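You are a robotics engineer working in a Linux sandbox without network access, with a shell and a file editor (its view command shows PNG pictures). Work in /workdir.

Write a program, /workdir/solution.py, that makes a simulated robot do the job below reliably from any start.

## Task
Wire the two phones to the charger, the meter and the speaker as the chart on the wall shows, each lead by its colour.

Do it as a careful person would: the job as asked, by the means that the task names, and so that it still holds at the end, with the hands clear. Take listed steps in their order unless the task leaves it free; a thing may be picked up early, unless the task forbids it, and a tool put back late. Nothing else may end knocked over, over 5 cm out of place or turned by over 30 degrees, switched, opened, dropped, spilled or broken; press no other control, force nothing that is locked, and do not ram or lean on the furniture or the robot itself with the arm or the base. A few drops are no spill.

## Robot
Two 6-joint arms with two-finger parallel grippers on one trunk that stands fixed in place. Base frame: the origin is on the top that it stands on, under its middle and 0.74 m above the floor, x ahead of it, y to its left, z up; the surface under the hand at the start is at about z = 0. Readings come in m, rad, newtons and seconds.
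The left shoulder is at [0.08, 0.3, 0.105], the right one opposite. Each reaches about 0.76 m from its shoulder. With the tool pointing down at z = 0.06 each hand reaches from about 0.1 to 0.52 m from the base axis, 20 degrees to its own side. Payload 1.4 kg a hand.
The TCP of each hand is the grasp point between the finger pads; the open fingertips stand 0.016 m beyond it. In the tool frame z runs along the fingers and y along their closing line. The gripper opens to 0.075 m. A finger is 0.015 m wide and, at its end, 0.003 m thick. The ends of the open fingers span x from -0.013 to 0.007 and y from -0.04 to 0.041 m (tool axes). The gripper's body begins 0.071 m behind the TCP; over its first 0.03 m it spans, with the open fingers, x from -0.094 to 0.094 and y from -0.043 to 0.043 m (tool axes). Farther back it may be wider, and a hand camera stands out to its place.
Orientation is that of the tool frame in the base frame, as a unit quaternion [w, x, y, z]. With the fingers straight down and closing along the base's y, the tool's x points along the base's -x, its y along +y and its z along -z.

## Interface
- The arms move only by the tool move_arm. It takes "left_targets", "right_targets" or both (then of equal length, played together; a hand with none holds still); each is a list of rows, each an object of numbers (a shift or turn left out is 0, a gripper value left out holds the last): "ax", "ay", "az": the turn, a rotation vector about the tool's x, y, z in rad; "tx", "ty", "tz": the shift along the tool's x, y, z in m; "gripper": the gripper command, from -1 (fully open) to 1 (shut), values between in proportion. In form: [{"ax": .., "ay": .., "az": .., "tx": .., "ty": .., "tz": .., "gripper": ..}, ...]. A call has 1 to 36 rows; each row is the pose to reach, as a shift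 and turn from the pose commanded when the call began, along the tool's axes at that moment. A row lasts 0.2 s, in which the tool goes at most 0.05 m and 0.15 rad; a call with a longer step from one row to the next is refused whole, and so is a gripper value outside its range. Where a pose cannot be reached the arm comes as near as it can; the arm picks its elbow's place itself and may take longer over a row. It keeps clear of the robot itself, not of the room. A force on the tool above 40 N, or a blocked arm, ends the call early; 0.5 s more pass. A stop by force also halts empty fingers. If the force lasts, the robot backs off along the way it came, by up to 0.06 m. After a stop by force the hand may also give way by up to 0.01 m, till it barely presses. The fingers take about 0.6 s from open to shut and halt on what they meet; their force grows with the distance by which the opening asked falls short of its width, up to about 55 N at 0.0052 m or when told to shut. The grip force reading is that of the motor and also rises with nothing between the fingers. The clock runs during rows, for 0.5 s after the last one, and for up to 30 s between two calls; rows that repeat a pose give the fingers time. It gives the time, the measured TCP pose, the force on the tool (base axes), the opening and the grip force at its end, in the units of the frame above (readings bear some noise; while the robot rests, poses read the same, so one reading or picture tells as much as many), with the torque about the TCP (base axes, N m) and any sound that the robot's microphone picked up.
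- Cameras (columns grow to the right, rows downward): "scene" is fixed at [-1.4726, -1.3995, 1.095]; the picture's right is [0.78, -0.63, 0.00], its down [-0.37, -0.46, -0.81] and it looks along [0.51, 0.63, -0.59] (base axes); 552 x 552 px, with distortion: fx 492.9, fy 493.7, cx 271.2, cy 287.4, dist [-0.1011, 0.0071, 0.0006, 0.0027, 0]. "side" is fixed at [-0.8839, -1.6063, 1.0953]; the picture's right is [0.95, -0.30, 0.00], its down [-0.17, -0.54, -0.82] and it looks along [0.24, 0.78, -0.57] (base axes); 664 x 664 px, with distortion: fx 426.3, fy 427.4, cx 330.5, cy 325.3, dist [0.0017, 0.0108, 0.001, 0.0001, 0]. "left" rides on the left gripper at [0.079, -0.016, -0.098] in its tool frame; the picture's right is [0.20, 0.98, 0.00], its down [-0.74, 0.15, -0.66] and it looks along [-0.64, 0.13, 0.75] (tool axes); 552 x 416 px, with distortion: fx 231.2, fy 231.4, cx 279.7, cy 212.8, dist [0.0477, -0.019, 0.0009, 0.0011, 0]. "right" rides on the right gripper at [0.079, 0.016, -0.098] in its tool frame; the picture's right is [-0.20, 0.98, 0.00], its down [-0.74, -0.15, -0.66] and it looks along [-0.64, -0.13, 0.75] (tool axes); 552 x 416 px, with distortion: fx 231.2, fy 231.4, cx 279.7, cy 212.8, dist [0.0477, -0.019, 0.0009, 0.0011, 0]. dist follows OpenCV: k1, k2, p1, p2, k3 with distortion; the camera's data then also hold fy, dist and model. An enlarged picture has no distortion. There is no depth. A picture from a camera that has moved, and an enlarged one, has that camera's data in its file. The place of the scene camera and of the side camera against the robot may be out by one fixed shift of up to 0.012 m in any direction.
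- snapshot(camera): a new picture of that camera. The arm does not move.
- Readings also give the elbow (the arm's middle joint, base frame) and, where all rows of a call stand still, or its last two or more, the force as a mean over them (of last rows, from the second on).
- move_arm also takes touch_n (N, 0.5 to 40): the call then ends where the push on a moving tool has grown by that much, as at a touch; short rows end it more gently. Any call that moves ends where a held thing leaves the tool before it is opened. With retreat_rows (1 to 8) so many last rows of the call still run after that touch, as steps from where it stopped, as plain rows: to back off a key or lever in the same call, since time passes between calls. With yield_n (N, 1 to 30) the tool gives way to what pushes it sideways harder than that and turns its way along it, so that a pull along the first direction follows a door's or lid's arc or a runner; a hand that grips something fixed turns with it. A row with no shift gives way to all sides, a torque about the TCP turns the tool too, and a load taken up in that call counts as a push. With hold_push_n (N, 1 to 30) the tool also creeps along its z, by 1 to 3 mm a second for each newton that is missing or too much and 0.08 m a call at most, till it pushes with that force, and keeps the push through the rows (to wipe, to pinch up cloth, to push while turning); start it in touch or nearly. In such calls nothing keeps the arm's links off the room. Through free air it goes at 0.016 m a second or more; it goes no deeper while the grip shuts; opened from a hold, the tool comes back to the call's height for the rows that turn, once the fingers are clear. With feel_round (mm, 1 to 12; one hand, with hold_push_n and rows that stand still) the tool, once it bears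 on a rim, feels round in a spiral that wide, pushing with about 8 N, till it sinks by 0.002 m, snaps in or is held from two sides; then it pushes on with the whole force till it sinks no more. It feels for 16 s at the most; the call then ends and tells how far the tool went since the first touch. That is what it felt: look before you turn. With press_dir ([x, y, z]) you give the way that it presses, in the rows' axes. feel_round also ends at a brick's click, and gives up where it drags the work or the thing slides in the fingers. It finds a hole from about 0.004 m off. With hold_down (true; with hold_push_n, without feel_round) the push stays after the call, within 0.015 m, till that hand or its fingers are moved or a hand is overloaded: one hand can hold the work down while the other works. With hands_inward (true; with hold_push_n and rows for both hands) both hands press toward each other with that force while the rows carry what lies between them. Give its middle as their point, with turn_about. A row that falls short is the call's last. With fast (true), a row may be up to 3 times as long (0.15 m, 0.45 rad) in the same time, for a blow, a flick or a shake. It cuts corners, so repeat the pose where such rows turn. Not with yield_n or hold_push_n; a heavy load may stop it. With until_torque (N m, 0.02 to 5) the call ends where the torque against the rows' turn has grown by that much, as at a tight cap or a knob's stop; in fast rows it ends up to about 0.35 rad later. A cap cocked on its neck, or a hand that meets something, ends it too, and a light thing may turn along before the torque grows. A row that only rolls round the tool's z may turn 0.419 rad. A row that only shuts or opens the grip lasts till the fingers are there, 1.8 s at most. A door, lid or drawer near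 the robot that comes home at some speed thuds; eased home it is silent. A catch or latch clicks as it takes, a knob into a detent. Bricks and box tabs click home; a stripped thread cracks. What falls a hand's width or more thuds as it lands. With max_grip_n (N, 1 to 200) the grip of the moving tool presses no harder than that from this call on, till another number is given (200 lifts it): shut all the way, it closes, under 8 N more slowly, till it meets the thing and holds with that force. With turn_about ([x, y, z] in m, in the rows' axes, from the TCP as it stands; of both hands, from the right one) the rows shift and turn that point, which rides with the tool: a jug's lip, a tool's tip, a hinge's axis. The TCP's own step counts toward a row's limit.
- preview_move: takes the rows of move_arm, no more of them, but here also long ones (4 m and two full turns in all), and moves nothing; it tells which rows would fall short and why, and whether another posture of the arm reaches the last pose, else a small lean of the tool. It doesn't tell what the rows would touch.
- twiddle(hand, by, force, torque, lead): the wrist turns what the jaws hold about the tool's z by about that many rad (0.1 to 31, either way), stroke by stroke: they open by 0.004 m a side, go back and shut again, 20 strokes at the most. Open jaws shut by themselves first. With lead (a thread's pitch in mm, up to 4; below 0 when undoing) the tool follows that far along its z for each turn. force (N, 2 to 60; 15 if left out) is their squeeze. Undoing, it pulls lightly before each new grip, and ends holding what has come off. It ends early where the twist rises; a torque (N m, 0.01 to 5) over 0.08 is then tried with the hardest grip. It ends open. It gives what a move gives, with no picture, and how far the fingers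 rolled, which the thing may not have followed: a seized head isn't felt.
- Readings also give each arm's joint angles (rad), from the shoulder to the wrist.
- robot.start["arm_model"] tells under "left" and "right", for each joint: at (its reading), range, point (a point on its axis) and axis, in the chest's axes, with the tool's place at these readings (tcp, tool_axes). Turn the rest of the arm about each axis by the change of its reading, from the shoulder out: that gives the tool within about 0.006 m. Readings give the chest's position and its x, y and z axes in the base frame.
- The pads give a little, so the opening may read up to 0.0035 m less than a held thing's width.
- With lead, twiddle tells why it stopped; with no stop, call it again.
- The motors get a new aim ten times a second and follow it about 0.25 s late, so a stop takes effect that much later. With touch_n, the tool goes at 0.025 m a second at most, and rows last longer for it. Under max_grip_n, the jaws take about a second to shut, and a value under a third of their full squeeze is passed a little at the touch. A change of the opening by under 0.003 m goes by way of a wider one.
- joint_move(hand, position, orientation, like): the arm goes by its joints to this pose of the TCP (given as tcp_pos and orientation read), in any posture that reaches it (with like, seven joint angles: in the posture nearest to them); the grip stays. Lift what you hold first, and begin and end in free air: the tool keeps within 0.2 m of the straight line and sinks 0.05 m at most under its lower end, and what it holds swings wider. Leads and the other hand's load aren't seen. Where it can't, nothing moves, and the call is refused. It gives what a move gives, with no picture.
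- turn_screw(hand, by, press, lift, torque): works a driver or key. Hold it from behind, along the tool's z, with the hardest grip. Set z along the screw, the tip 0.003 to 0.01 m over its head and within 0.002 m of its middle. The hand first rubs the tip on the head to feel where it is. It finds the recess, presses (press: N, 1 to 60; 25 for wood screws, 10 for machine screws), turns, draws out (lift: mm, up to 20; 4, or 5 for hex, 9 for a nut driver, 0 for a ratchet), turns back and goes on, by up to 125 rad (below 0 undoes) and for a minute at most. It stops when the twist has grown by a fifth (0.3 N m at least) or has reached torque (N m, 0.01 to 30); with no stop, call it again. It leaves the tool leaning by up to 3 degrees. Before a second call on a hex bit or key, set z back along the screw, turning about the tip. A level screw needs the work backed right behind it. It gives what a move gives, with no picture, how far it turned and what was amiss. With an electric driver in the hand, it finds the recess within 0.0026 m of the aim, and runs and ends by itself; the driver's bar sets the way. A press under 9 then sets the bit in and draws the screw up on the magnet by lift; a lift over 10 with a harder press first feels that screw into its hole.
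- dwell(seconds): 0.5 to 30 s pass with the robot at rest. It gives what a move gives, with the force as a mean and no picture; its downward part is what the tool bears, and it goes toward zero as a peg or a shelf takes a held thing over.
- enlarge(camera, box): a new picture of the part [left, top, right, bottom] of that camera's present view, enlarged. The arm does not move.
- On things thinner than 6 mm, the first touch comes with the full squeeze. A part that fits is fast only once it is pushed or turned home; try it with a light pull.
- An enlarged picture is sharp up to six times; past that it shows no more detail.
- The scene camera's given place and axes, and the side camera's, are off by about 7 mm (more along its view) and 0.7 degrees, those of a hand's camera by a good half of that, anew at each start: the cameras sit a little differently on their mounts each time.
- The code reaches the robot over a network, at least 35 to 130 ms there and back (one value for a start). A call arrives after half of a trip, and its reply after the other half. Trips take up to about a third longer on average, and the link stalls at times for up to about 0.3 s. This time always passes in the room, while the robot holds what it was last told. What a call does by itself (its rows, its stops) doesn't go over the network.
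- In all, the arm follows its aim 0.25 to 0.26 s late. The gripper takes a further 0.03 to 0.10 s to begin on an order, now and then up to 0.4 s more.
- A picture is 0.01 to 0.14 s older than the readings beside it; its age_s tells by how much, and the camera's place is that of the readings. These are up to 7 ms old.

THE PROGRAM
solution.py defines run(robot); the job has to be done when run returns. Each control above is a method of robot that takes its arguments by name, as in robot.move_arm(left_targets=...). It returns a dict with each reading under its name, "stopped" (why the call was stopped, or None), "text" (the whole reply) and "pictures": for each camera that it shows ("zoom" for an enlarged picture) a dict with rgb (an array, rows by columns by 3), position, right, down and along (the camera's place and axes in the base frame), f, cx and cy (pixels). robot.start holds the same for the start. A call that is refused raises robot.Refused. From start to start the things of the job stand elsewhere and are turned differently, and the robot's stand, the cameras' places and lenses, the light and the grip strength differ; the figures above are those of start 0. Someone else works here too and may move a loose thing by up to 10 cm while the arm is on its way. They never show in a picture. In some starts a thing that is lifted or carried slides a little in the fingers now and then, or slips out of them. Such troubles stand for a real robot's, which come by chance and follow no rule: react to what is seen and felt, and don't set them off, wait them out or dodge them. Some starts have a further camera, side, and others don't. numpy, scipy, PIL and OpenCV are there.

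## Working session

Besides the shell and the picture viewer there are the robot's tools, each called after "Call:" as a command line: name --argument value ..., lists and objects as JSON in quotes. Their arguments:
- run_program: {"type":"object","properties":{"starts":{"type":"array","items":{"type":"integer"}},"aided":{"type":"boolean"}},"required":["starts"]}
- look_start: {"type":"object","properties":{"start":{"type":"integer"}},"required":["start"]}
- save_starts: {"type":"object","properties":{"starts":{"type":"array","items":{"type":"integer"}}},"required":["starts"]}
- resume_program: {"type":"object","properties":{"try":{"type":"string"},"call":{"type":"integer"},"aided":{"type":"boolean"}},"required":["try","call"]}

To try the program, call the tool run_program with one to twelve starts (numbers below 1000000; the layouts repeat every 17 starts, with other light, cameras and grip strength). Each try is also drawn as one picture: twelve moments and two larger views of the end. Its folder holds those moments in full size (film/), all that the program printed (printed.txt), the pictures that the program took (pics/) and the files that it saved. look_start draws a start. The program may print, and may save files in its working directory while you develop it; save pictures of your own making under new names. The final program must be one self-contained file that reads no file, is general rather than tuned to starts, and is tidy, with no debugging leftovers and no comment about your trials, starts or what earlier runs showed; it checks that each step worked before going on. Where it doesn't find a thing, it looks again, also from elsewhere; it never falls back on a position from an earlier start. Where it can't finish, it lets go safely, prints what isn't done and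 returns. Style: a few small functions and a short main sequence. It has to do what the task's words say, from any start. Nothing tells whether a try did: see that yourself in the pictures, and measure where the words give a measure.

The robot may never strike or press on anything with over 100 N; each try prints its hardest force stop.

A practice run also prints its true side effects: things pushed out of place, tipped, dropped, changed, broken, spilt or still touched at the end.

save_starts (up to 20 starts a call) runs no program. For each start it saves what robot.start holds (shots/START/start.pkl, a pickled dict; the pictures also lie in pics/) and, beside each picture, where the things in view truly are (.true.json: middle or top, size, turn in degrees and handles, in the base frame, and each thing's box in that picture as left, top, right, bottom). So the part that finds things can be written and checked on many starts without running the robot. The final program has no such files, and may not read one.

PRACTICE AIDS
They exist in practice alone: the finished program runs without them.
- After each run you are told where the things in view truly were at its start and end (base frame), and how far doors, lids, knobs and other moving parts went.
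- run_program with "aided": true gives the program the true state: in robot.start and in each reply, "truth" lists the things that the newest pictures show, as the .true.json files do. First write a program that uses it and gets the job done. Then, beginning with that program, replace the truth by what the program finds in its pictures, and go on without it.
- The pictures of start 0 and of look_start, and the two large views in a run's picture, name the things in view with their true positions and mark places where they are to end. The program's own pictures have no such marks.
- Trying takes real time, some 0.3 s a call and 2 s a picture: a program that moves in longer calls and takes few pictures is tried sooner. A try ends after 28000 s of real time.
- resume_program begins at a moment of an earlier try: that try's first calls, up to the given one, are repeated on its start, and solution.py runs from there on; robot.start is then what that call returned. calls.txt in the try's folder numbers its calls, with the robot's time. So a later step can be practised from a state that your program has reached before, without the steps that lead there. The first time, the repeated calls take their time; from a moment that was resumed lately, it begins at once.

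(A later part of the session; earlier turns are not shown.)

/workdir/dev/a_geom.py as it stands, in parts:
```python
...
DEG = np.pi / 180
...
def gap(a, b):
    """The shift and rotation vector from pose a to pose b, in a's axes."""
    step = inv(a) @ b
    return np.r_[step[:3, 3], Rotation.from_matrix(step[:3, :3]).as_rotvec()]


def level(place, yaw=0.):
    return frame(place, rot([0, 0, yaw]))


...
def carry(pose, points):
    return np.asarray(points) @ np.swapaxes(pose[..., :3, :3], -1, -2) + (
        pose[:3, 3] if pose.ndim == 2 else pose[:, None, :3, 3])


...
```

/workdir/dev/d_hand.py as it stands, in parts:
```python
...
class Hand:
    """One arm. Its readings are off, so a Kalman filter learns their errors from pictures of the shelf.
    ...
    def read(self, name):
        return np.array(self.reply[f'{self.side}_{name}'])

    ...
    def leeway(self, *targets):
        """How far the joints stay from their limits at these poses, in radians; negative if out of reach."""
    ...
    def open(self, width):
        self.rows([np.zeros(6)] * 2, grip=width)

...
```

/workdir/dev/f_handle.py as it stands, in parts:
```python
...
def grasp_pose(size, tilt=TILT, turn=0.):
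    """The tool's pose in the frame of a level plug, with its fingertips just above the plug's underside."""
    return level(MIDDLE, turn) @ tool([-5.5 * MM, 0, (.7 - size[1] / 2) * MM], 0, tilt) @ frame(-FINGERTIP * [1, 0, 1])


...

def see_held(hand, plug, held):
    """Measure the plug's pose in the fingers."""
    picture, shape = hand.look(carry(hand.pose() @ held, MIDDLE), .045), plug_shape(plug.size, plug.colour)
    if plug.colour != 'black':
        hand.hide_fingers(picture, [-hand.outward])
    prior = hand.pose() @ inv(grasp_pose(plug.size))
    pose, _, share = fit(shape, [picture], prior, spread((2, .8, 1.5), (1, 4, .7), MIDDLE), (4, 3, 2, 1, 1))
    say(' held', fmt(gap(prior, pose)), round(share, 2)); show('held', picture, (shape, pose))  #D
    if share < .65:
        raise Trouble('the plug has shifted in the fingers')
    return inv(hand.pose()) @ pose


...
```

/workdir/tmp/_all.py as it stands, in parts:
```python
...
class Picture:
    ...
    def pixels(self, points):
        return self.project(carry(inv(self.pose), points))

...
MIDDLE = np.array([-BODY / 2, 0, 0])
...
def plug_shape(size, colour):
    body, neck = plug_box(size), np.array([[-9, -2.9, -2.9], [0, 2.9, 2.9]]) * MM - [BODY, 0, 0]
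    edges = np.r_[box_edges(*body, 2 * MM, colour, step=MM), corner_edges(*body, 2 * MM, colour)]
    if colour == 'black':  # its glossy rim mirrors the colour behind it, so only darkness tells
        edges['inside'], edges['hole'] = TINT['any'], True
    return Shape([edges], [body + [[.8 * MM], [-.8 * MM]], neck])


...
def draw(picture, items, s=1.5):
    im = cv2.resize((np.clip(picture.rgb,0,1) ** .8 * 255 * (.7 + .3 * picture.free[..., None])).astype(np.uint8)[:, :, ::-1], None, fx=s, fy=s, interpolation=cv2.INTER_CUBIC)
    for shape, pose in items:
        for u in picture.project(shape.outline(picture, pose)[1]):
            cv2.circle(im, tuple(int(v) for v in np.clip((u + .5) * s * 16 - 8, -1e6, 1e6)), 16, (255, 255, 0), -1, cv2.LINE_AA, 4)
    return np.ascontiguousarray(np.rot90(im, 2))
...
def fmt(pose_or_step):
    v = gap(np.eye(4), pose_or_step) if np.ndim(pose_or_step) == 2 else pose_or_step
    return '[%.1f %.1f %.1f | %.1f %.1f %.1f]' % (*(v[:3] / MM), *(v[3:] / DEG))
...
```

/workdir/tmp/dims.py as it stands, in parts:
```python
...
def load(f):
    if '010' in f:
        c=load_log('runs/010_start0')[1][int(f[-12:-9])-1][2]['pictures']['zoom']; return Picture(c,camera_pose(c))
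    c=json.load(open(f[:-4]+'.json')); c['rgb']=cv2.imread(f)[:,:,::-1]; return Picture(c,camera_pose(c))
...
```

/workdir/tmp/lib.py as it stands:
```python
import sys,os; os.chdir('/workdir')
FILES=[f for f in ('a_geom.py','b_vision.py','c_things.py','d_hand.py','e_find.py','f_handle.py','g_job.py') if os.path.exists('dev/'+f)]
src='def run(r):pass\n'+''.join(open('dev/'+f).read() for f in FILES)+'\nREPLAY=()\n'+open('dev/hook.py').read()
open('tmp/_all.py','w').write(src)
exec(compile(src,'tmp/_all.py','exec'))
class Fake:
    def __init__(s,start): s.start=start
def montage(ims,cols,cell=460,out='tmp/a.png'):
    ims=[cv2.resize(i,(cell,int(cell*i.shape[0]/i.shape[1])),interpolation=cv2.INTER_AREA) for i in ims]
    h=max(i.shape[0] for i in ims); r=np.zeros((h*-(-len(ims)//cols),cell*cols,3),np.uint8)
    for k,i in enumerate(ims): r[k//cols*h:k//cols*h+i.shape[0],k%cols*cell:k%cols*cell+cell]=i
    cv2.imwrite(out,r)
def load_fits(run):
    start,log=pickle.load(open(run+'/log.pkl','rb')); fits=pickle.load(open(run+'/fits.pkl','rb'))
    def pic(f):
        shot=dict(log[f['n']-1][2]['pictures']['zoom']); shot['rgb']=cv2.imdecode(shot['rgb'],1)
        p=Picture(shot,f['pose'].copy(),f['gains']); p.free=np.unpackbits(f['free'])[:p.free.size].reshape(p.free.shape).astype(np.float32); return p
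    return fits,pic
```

```bash
cd /workdir && cat tmp/lay.py && python3 tmp/lay.py && ls runs/013_start2 | head -30 && ls runs/013_start2 | wc -l && ls runs/013_start2/film && cat shots/0/pics/*scene*.true.json | head -c 3000; nproc; free -m
```

```text
import json,glob,numpy as np,cv2
COL={'black':(30,30,30),'orange':(0,128,255),'red':(0,0,220),'purple':(200,50,160),'blue':(230,80,30)}
ims=[]
for s in range(17):
    things={}
    for f in glob.glob(f'shots/{s}/pics/*.true.json'):
        for t in json.load(open(f))['things']: things[(t['name'],tuple(t['centre']))]=t
    ref={'test speaker':(.035,.175),'charge meter':(.03,-.166),'pink phone':(.067,-.263),'guide disc':(-.004,-.435),'bench charger':(.045,-.04)}
    o=[np.array(t['centre'][:2])-ref[t['name']] for t in things.values() if t['name'] in ref and t['name']!='guide disc'][0]
    im=np.full((230,460,3),200,np.uint8)
    P=lambda p:(int(200-(p[1]-o[1])*620),int(15-(p[0]-o[0])*620))
    cv2.line(im,P(o+[0,.228]),P(o+[0,-.307]),(60,120,160),3)
    for y,c in ((195,'red'),(155,'black'),(97,'black'),(70,'blue'),(2,'red'),(-40,'blue'),(-82,'orange'),(-146,'orange'),(-186,'purple'),(-263,'purple')): cv2.circle(im,P(o+[0,y/1000]),4,COL[c],-1)
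    for t in things.values():
        c=t['name'].split()[0]
        if t['name'].endswith('lead'): cv2.polylines(im,[np.array([P(p) for p in t['corners']])],True,COL[c],1)
        elif t['name'].endswith('plug'): cv2.circle(im,P(t['centre']),5,COL[c],-1)
        elif 'cap' in t['name'] or 'knob' in t['name']: cv2.circle(im,P(t['centre']),4,(0,150,0),1)
    cv2.line(im,P([0.1,0]),P([.5,0]),(255,255,255),1)
    cv2.putText(im,'%d x0 %.3f y0 %.3f'%(s,*o),(4,222),0,.5,(0,0,0),1); cv2.rectangle(im,(0,0),(459,229),(0,0,0),1); ims.append(im)
ims.append(ims[0]*0)
cv2.imwrite('tmp/a.png',np.vstack([np.hstack(ims[i:i+3]) for i in range(0,18,3)]))
calls.txt
d031_chart.jpg
d032_chart.jpg
d034_survey.jpg
d036_survey.jpg
d039_survey.jpg
d041_over.jpg
d042_examine.jpg
d043_examine.jpg
d046_plug.jpg
d048_plug.jpg
d053_held.jpg
d060_over.jpg
d061_examine.jpg
d062_examine.jpg
d063_examine.jpg
d065_over.jpg
d066_examine.jpg
d067_examine.jpg
d069_over.jpg
d070_examine.jpg
d071_examine.jpg
d073_over.jpg
d074_examine.jpg
d077_plug.jpg
d079_plug.jpg
d084_held.jpg
d107_over.jpg
d108_examine.jpg
d110_plug.jpg
178
00_0s.png
01_23s.png
02_60s.png
03_84s.png
04_128s.png
05_158s.png
06_226s.png
07_282s.png
08_392s.png
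09_488s.png
10_641s.png
11_703s.png
{"time_s": 0.0, "things": [{"name": "black lead", "centre": [0.278, 0.228, 0.002], "corners": [[0.211, 0.227, 0.002], [0.352, 0.184, 0.005], [0.364, 0.237, 0.005], [0.22, 0.26, 0.002]], "top_z": 0.005, "box": [330, 183, 351, 192]}, {"name": "black plug", "centre": [0.386, 0.232, 0.005], "size": [0.01, 0.01, 0.049], "yaw": -102.0, "tilt": 90, "foot_top_z": [0.0, 0.01]}, {"name": "black plug", "centre": [0.374, 0.179, 0.005], "size": [0.01, 0.01, 0.049], "yaw": -102.0, "tilt": 90, "foot_top_z": [0.0, 0.01]}, {"name": "orange lead", "centre": [0.263, 0.038, 0.002], "corners": [[0.2, 0.041, 0.002], [0.221, -0.006, 0.002], [0.349, 0.041, 0.004], [0.331, 0.092, 0.005]], "top_z": 0.005, "box": [351, 194, 372, 207]}, {"name": "orange plug", "centre": [0.35, 0.099, 0.005], "size": [0.016, 0.009, 0.044], "yaw": -70.0, "tilt": 90, "foot_top_z": [0.0, 0.009]}, {"name": "red lead", "centre": [0.308, -0.079, 0.003], "corners": [[0.245, -0.078, 0.005], [0.258, -0.121, 0.003], [0.394, -0.076, 0.006], [0.377, -0.025, 0.006]], "top_z": 0.006}, {"name": "red plug", "centre": [0.413, -0.07, 0.006], "size": [0.011, 0.011, 0.045], "yaw": -72.0, "tilt": 90, "foot_top_z": [0.0, 0.011]}, {"name": "purple lead", "centre": [0.187, -0.07, 0.002], "corners": [[0.128, -0.049, 0.002], [0.132, -0.097, 0.002], [0.271, -0.092, 0.004], [0.268, -0.038, 0.005]], "top_z": 0.005, "box": [354, 206, 382, 220]}, {"name": "blue lead", "centre": [0.271, -0.258, 0.002], "corners": [[0.211, -0.271, 0.002], [0.347, -0.299, 0.005], [0.357, -0.246, 0.004], [0.223, -0.222, 0.002]], "top_z": 0.005, "box": [401, 216, 426, 230]}, {"name": "blue plug", "centre": [0.375, -0.25, 0.004], "size": [0.013, 0.008, 0.042], "yaw": -101.0, "tilt": 90, "foot_top_z": [0.0, 0.008]}, {"name": "blue plug",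 "centre": [0.367, -0.303, 0.005], "size": [0.016, 0.009, 0.044], "yaw": -101.0, "tilt": 90, "foot_top_z": [0.0, 0.009]}, {"name": "pink phone", "centre": [0.531, -0.263, 0.038], "size": [0.066, 0.135, 0.015], "yaw": -90.0, "tilt": 0, "foot_top_z": [0.03, 0.045], "box": [431, 195, 459, 209]}, {"name": "test speaker", "centre": [0.499, 0.175, 0.066], "size": [0.084, 0.07, 0.072], "yaw": -90.0, "tilt": 0, "foot_top_z": [0.03, 0.102], "box": [363, 159, 384, 179]}, {"name": "red swivel cap", "centre": [0.308, -0.38, 0.007], "size": [0.015, 0.015, 0.013], "yaw": -90.0, "tilt": 0, "foot_top_z": [0.0, 0.013]}, {"name": "charge meter", "centre": [0.494, -0.166, 0.052], "size": [0.084, 0.06, 0.044], "yaw": -90.0, "tilt": 0, "foot_top_z": [0.03, 0.074], "box": [414, 185, 436, 202]}, {"name": "guide disc", "centre": [0.46, -0.435, 0.009], "size": [0.11, 0.11, 0.018], "yaw": -90.0, "tilt": 0, "foot_top_z": [0.0, 0.018], "box": [454, 220, 478, 233]}]}2
               total        used        free      shared  buff/cache   available
Mem:            3987         361        3487          13         358        3625
Swap:              0           0           0
```

View /workdir/tmp/a.png

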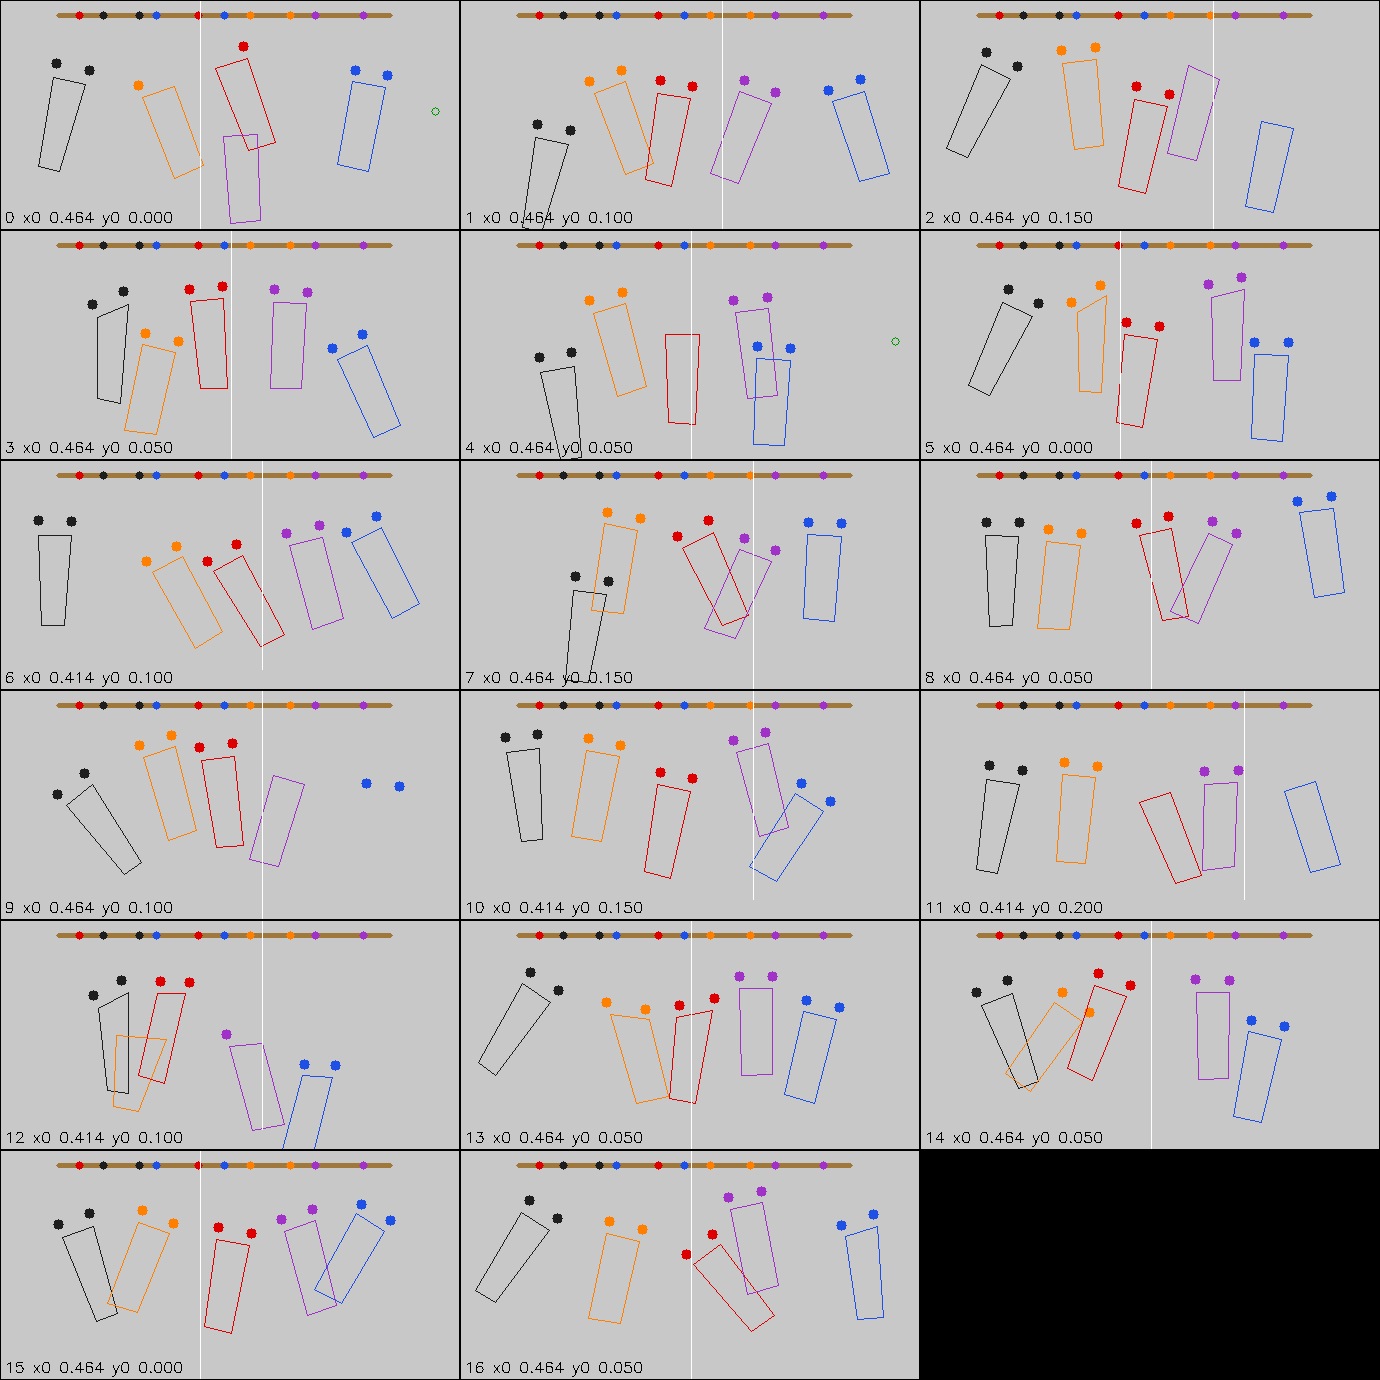

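```bash
cd /workdir && python3 tmp/mm.py tmp/m0.png 3 460 runs/013_start2/d03[1-9]*.jpg runs/013_start2/d041*.jpg runs/013_start2/d046*.jpg runs/013_start2/d048*.jpg runs/013_start2/d053*.jpg; cat tmp/mm.py
```

```text
import sys,cv2,numpy as np,json,os
# usage: mm.py out cols cell files...   (hand pictures are turned upright)
out=sys.argv[1]; cols=int(sys.argv[2]); cell=int(sys.argv[3]); fs=sys.argv[4:]
ims=[]
for f in fs:
    im=cv2.imread(f)
    j=f[:-4]+'.json'
    if os.path.exists(j):
        c=json.load(open(j))
        if 'down' in c and c['down'][2]>0: im=np.rot90(im,2)
    s=cell/max(im.shape[:2])
    im=cv2.resize(im,None,fx=s,fy=s,interpolation=cv2.INTER_AREA if s<1 else cv2.INTER_CUBIC)
    im=np.ascontiguousarray(im)
    p=f.split('/')
    cv2.putText(im,(p[1][:3]+' ' if p[0]=='runs' else '')+p[-1][:-4],(4,14),0,0.45,(0,255,255),1)
    ims.append(im)
rows=[]
for i in range(0,len(ims),cols):
    g=ims[i:i+cols]; h=max(x.shape[0] for x in g)
    r=np.zeros((h,cell*cols,3),np.uint8)
    for k,x in enumerate(g): r[:x.shape[0],k*cell:k*cell+x.shape[1]]=x
    rows.append(r)
cv2.imwrite(out,np.vstack(rows))
```

View /workdir/tmp/m0.png

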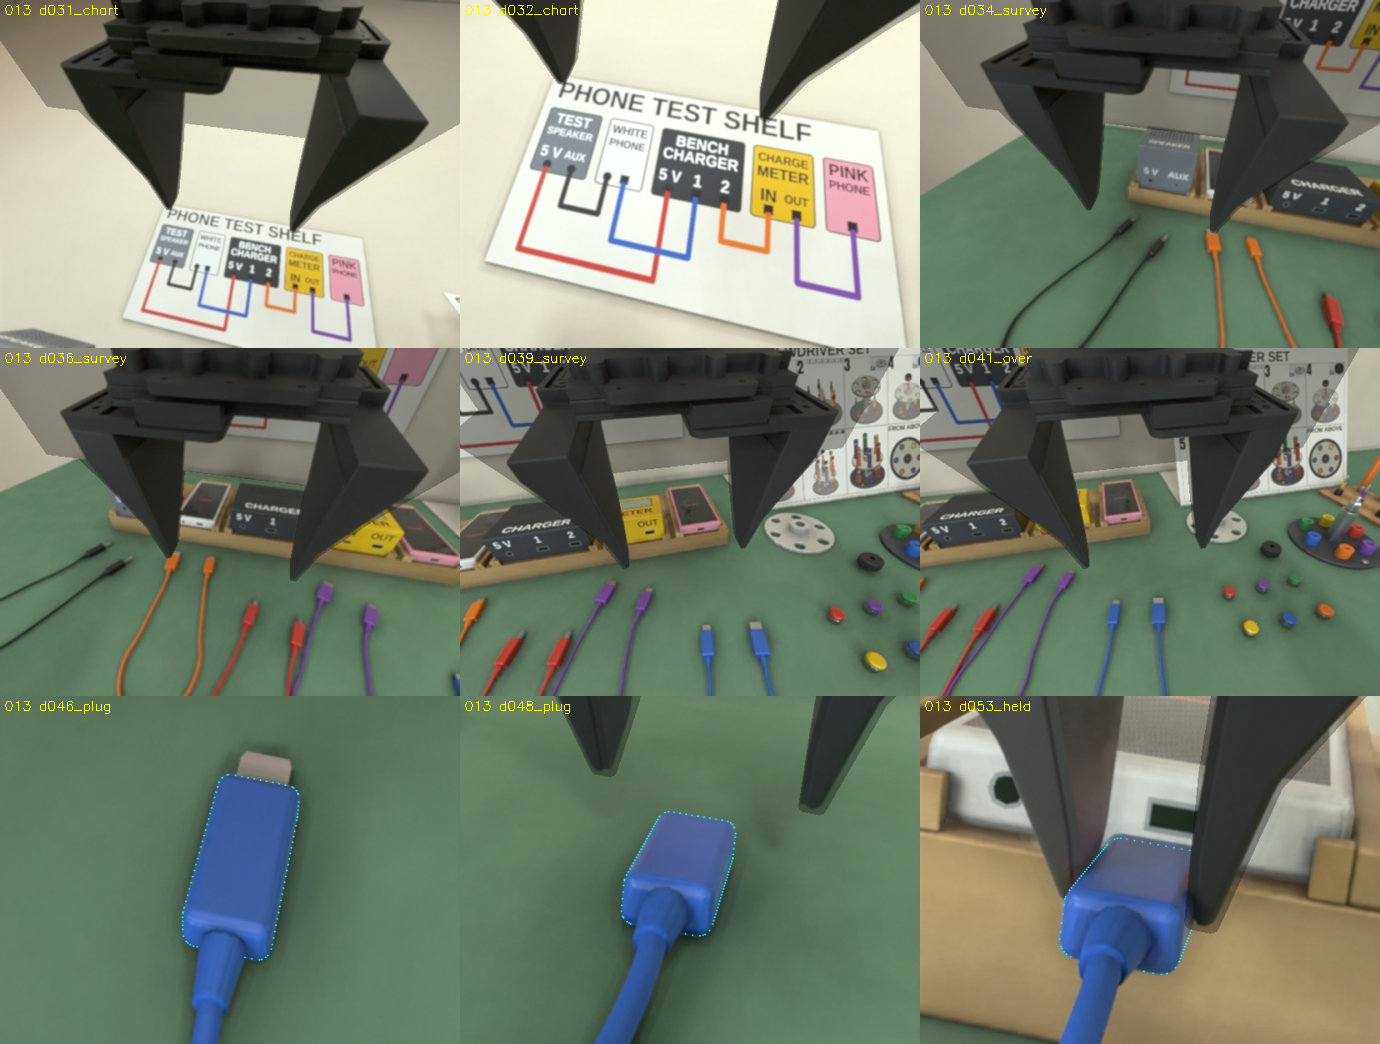

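```bash
cd /workdir && for d in runs/005_* runs/013_*; do echo $d $(stat -c %y $d/solution.py | cut -c12-19) $(ls -tr --time-style=full-iso -l $d | awk 'NR>1{print $7}' | cut -c1-8 | sed -n '1p;3p;$p'); done; ls -l --time-style=full-iso runs/013_start2/d*.jpg | awk '{print $7, $9}' | cut -c1-8,19- | awk 'NR%10==1'; cat runs/013_start2/calls.txt | sed -n '1,5p;40,62p' | cut -c1-200
```

```text
runs/005_start1 17:46:17 00:00:00 17:46:17 17:46:43
runs/005_start10 17:45:51 00:00:00 17:45:51 17:46:20
runs/005_start11 17:46:19 00:00:00 17:46:19 17:46:44
runs/005_start12 17:46:21 00:00:00 17:46:21 17:46:47
runs/005_start15 17:45:52 00:00:00 17:45:52 17:46:21
runs/005_start2 17:45:52 00:00:00 17:45:52 17:46:22
runs/005_start6 17:46:19 00:00:00 17:46:19 17:46:45
runs/005_start7 17:45:51 00:00:00 17:45:51 17:46:21
runs/013_start0 19:20:48 00:00:00 19:20:48 19:57:54
runs/013_start2 19:20:46 00:00:00 19:20:46 19:58:32
19:21:51 runs/013_start2/d031_chart.jpg
19:22:51 runs/013_start2/d053_held.jpg
19:23:35 runs/013_start2/d071_examine.jpg
19:26:13 runs/013_start2/d117_held.jpg
19:28:42 runs/013_start2/d166_examine.jpg
19:30:07 runs/013_start2/d199_over.jpg
19:31:14 runs/013_start2/d223_plug.jpg
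19:33:45 runs/013_start2/d270_examine.jpg
19:35:05 runs/013_start2/d298_examine.jpg
19:35:34 runs/013_start2/d313_examine.jpg
19:35:53 runs/013_start2/d325_examine.jpg
19:36:16 runs/013_start2/d338_examine.jpg
19:39:29 runs/013_start2/d402_over.jpg
19:40:34 runs/013_start2/d425_examine.jpg
19:41:23 runs/013_start2/d446_examine.jpg
19:43:34 runs/013_start2/d473_held.jpg
19:48:21 runs/013_start2/d520_plug.jpg
1 3.5 s move_arm
2 3.6 s enlarge
3 6.0 s move_arm
4 6.1 s enlarge
5 8.7 s move_arm
40 62.9 s move_arm
41 63.0 s enlarge
42 63.5 s enlarge
43 63.9 s enlarge
44 67.8 s move_arm
45 72.9 s move_arm
46 73.0 s enlarge
47 74.7 s move_arm
48 74.8 s enlarge
49 75.9 s move_arm
50 77.1 s move_arm
51 78.4 s move_arm
52 84.1 s move_arm
53 84.2 s enlarge
54 87.2 s move_arm
55 88.6 s move_arm
56 89.6 s move_arm
57 91.1 s move_arm
58 93.9 s move_arm
59 97.4 s move_arm
60 97.5 s enlarge
61 98.0 s enlarge
62 98.5 s enlarge
```

```bash
cd /workdir && cat > tmp/reach2.py <<'E'
exec(open('/workdir/tmp/lib.py').read())
start=pickle.load(open('shots/0/start.pkl','rb'))
h=Hand(Fake(start),'left'); h.errors[:]=0
for tilt,yaw in ((40,0),(40,-30),(40,30),(30,0),(20,0),(5,0)):
    print('tilt',tilt,'yaw',yaw)
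    for x in (.30,.26,.22,.18,.14):
        print(' x%.2f'%x,' '.join('%4.1f'%min(.9,h.leeway(level((x,y,.004),yaw*DEG)@grasp_pose((13,8),tilt*DEG),level((x,y,.064),yaw*DEG)@grasp_pose((13,8),tilt*DEG))) for y in np.arange(.5,-.26,-.05)))
print('      ',' '.join('%4.2f'%abs(y) for y in np.arange(.5,-.26,-.05)))
print(h.limits)
E
python3 tmp/reach2.py; python3 tmp/mm.py tmp/m0.png 2 690 runs/013_start2/film/00_0s.png runs/013_start2/film/11_703s.png; ls runs/013_start2/*.png runs/013_start2/pics | head
```

```text
tilt 40 yaw 0
 x0.30  0.6  0.5  0.3  0.3  0.2  0.3  0.3  0.5  0.6  0.8  0.8  0.7  0.6  0.4 -1.0 -1.0
 x0.26  0.6  0.4  0.3  0.2  0.2  0.2  0.3  0.4  0.6  0.8  0.7  0.6  0.5  0.4 -1.0 -1.0
 x0.22  0.6  0.4  0.3  0.2  0.2  0.2  0.3  0.4  0.6  0.7  0.6  0.6  0.5  0.3 -1.0 -1.0
 x0.18  0.5  0.4  0.3  0.2 -0.0  0.2  0.3  0.4  0.5  0.5  0.5  0.5  0.4  0.2 -1.0 -1.0
 x0.14  0.4  0.3  0.1 -0.2 -0.3 -0.2  0.1  0.3  0.4  0.4  0.4  0.4  0.3  0.1 -1.0 -1.0
tilt 40 yaw -30
 x0.30  0.5  0.6  0.6  0.4  0.3  0.3  0.3  0.4  0.5  0.6  0.7  0.9  0.9  0.9  0.8  0.6
 x0.26  0.4  0.4  0.5  0.4  0.3  0.2  0.2  0.3  0.4  0.5  0.7  0.9  0.9  0.9  0.8  0.6
 x0.22  0.2  0.3  0.3  0.3  0.2  0.2  0.2  0.2  0.3  0.5  0.7  0.8  0.9  0.9  0.8  0.6
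 x0.18  0.0  0.1  0.1  0.1  0.1  0.1  0.2  0.2  0.3  0.5  0.6  0.8  0.9  0.8  0.7  0.6
 x0.14 -0.2 -0.2 -0.2 -0.2 -0.3 -0.1  0.2  0.2  0.3  0.5  0.7  0.9  0.8  0.8  0.7  0.5
tilt 40 yaw 30
 x0.30  0.5  0.4  0.3  0.3  0.3  0.4  0.6  0.6  0.5  0.4  0.3  0.1 -0.2 -1.0 -1.0 -1.0
 x0.26  0.4  0.3  0.2  0.2  0.3  0.4  0.5  0.4  0.4  0.3  0.2  0.1 -0.2 -1.0 -1.0 -1.0
 x0.22  0.3  0.2  0.2  0.2  0.2  0.3  0.3  0.3  0.2  0.1  0.1 -0.0 -0.2 -1.0 -1.0 -1.0
 x0.18  0.3  0.2  0.2  0.1  0.1  0.1  0.1  0.1  0.0 -0.0 -0.0 -0.1 -0.3 -1.0 -1.0 -1.0
 x0.14  0.3  0.2  0.2 -0.1 -0.3 -0.2 -0.2 -0.2 -0.2 -0.2 -0.2 -0.2 -0.3 -1.0 -1.0 -1.0
tilt 30 yaw 0
 x0.30  0.7  0.6  0.5  0.4  0.4  0.4  0.5  0.6  0.7  0.7  0.7  0.6  0.5  0.3 -1.0 -1.0
 x0.26  0.7  0.5  0.4  0.3  0.3  0.3  0.4  0.5  0.7  0.7  0.6  0.6  0.4  0.3 -1.0 -1.0
 x0.22  0.6  0.5  0.4  0.3  0.3  0.3  0.4  0.5  0.6  0.6  0.6  0.5  0.4  0.2 -1.0 -1.0
 x0.18  0.5  0.5  0.3  0.3  0.2  0.3  0.3  0.5  0.5  0.5  0.5  0.5  0.4  0.2 -1.0 -1.0
 x0.14  0.4  0.3  0.2  0.1  0.0  0.1  0.2  0.3  0.4  0.4  0.4  0.4  0.3  0.2 -1.0 -1.0
tilt 20 yaw 0
 x0.30  0.7  0.7  0.7  0.6  0.6  0.6  0.7  0.7  0.7  0.6  0.5  0.5  0.3  0.0 -1.0 -1.0
 x0.26  0.6  0.6  0.5  0.5  0.5  0.5  0.5  0.6  0.6  0.6  0.5  0.5  0.3  0.1 -1.0 -1.0
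 x0.22  0.6  0.6  0.5  0.4  0.4  0.4  0.5  0.6  0.6  0.6  0.5  0.4  0.3  0.2 -1.0 -1.0
 x0.18  0.5  0.5  0.4  0.3  0.3  0.3  0.4  0.5  0.5  0.5  0.5  0.4  0.3  0.2 -1.0 -1.0
 x0.14  0.4  0.4  0.3  0.2  0.2  0.2  0.3  0.4  0.4  0.5  0.4  0.4  0.3  0.1 -1.0 -1.0
tilt 5 yaw 0
 x0.30  0.4  0.5  0.5  0.5  0.5  0.5  0.5  0.5  0.4  0.4  0.3  0.2  0.1 -1.0 -1.0 -1.0
 x0.26  0.5  0.5  0.5  0.5  0.5  0.5  0.5  0.5  0.5  0.4  0.4  0.3  0.2 -1.0 -1.0 -1.0
 x0.22  0.5  0.5  0.4  0.4  0.4  0.4  0.4  0.5  0.5  0.4  0.4  0.3  0.2 -0.0 -1.0 -1.0
 x0.18  0.4  0.4  0.4  0.3  0.3  0.3  0.4  0.4  0.4  0.4  0.4  0.3  0.2  0.1 -1.0 -1.0
 x0.14  0.4  0.4  0.3  0.2  0.2  0.2  0.3  0.4  0.4  0.4  0.4  0.4  0.3  0.1 -1.0 -1.0
       0.50 0.45 0.40 0.35 0.30 0.25 0.20 0.15 0.10 0.05 0.00 0.05 0.10 0.15 0.20 0.25
[[-2.58  3.02]
 [-1.54  2.06]
 [ 0.03  3.05]
 [-1.54  1.54]
 [ 0.03  3.11]
 [-2.06  2.06]]
runs/013_start2/film.png

runs/013_start2/pics:
000_left.json
000_left.png
000_right.json
000_right.png
000_scene.json
000_scene.png
000_side.json
```

View /workdir/tmp/m0.png

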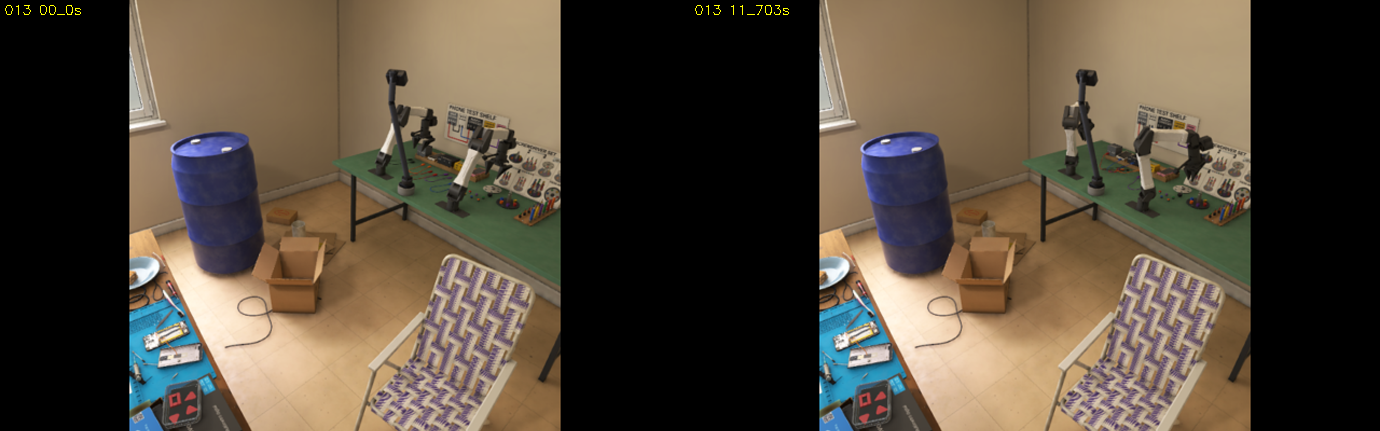

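```bash
cd /workdir && cat > tmp/v1.py <<'E'
exec(open('/workdir/tmp/lib.py').read())
ims=[]
for run in ('runs/013_start0','runs/013_start2'):
    fits,pic=load_fits(run)
    for f in fits:
        if f['who']=='see_held':
            p=pic(f); sh=plug_shape(*f['tag']); pose,cov,share=f['result']
            im=draw(p,[(sh,pose)]); cv2.putText(im,'%d %s %.2f'%(f['n'],fmt(gap(f['prior'],pose)),share),(5,30),0,.9,(0,255,255),2); ims.append(im)
print(len(ims)); montage(ims,4,345)
E
python3 tmp/v1.py
```

```text
20
```

View /workdir/tmp/a.png

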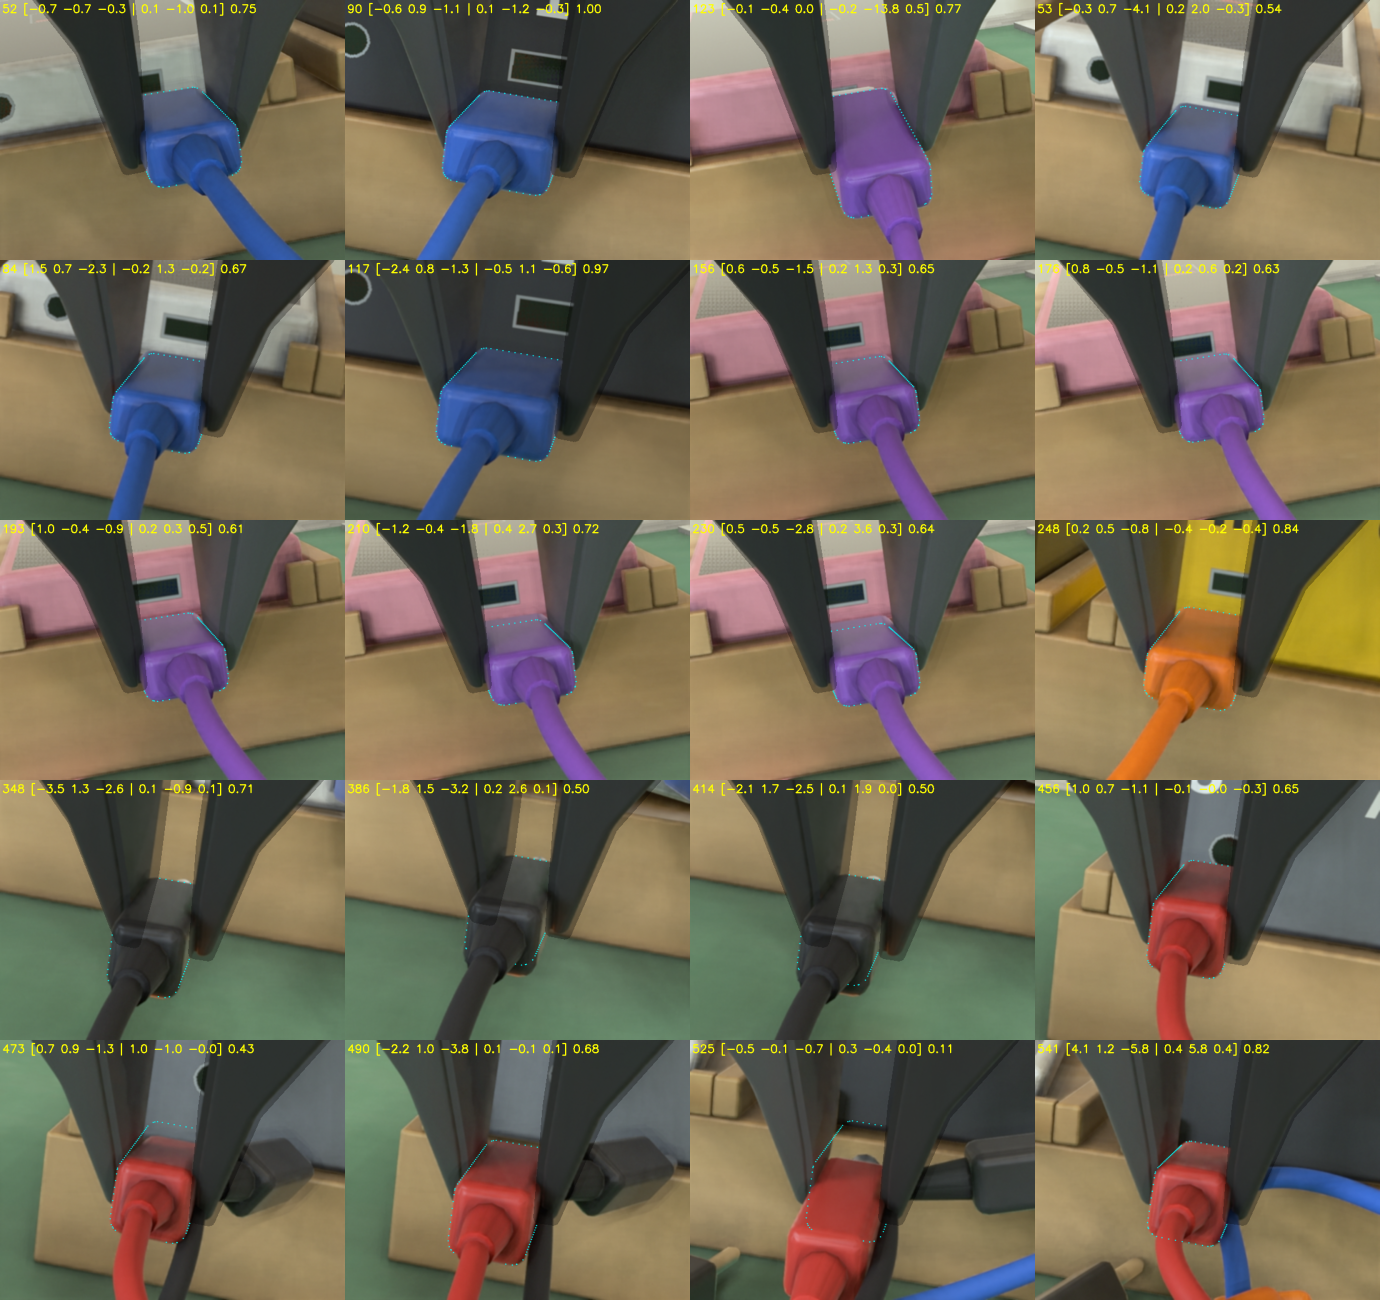

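```bash
cd /workdir && cat > tmp/v2.py <<'E'
exec(open('/workdir/tmp/lib.py').read())
ims=[]
fits,pic=load_fits('runs/013_start2')
for f in fits:
    if f['who']=='see_held' and f['tag'][1]=='black':
        p=pic(f); sh=plug_shape(*f['tag']); pose,cov,share=f['result']
        p.free[:]=1; p.rgb=p.rgb*2
        im=draw(p,[],3); c=(np.array([552,417])-p.pixels(carry(pose,MIDDLE)))*3; c=c.astype(int)
        ims.append(im[c[1]-330:c[1]+470,c[0]-330:c[0]+270])
print(len(ims)); montage(ims,3,460)
E
python3 tmp/v2.py
```

```text
3
```

View /workdir/tmp/a.png

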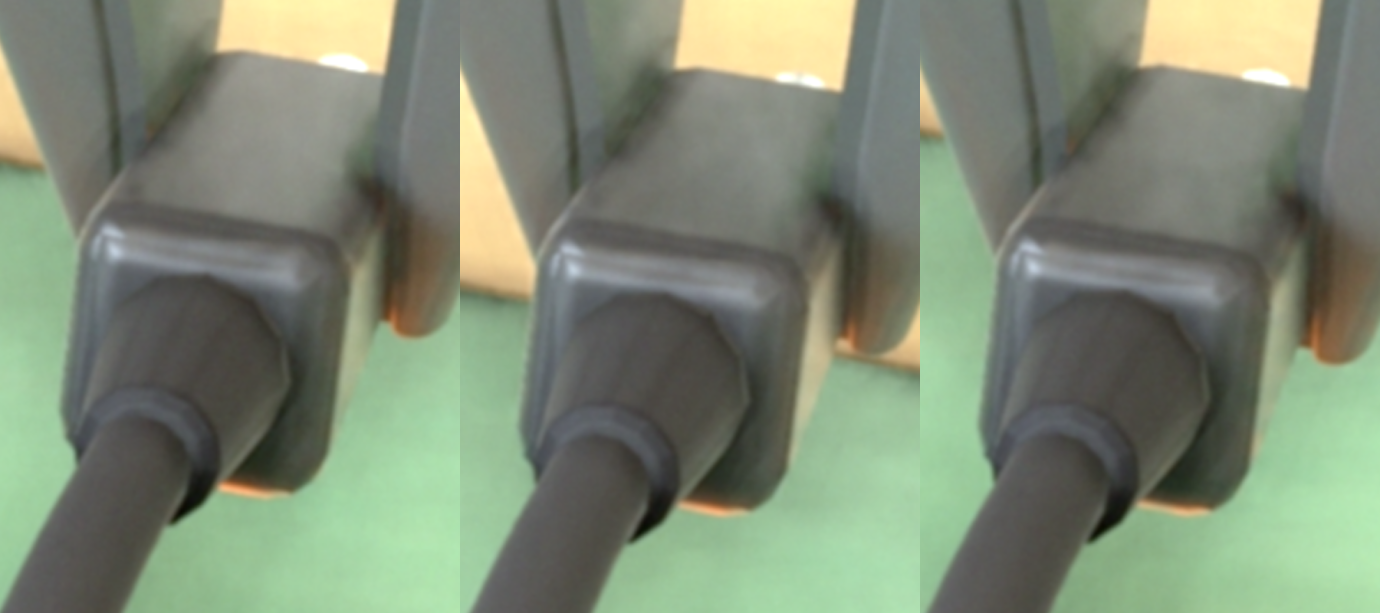

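```bash
cd /workdir && cat > tmp/v3.py <<'E'
exec(open('/workdir/tmp/lib.py').read())
ims=[]
fits,pic=load_fits('runs/013_start2')
for f in fits:
    if f['who']=='pick' and f['tag'][1]=='black':
        p=pic(f); sh=plug_shape(*f['tag']); pose,cov,share=f['result']
        p.free[:]=1; p.rgb=p.rgb*1.7
        im=draw(p,[(sh,pose)],2); c=(np.array([552,417])-p.pixels(carry(pose,MIDDLE)))*2; c=c.astype(int)
        im=im[max(0,c[1]-260):c[1]+280,c[0]-170:c[0]+170].copy(); cv2.putText(im,'%d %.2f'%(f['n'],share),(5,20),0,.6,(0,255,255),2); ims.append(im)
        print(f['n'],fmt(pose),fmt(gap(f['prior'],pose)),share)
print(len(ims)); montage(ims,4,340)
E
python3 tmp/v3.py
```

```text
340 [-74.7 161.7 2.6 | 3.6 2.5 -25.4] [-0.9 -0.4 -1.6 | 0.7 3.0 -2.3] 0.7906976744186046
342 [-69.0 159.5 0.6 | 0.2 -1.5 -25.5] [6.2 0.4 -1.7 | -2.4 -4.6 -0.0] 0.7976190476190477
396 [-93.4 93.9 0.5 | 4.5 -0.9 -5.9] [0.6 0.5 -2.3 | 5.5 -2.4 1.4] 0.872093023255814
398 [-90.6 93.1 1.8 | 7.8 -0.8 -4.8] [2.9 -0.4 1.3 | 3.3 0.3 1.1] 0.46511627906976744
406 [-90.9 93.0 -2.2 | -0.9 -4.1 -6.5] [4.0 0.4 -6.1 | 5.2 -6.7 0.0] 0.7209302325581395
408 [-87.2 92.4 0.6 | 0.6 -4.0 -6.9] [3.9 -0.2 2.6 | 1.4 0.1 -0.4] 0.6588235294117647
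427 [-93.1 96.8 -2.4 | -0.3 -6.1 -3.3] [2.3 1.0 -4.3 | 2.6 -7.2 -0.2] 0.9285714285714286
429 [-91.2 98.2 -0.8 | 0.8 -5.7 -0.4] [1.9 1.5 1.3 | 1.3 0.4 2.8] 0.4418604651162791
439 [-95.8 97.0 0.9 | 6.1 0.0 -2.7] [0.7 -0.8 -2.4 | 5.5 -2.2 0.6] 0.8255813953488372
441 [-92.8 97.3 3.1 | 8.2 -0.6 -1.6] [3.0 0.7 2.2 | 2.1 -0.5 1.1] 0.5476190476190477
10
```

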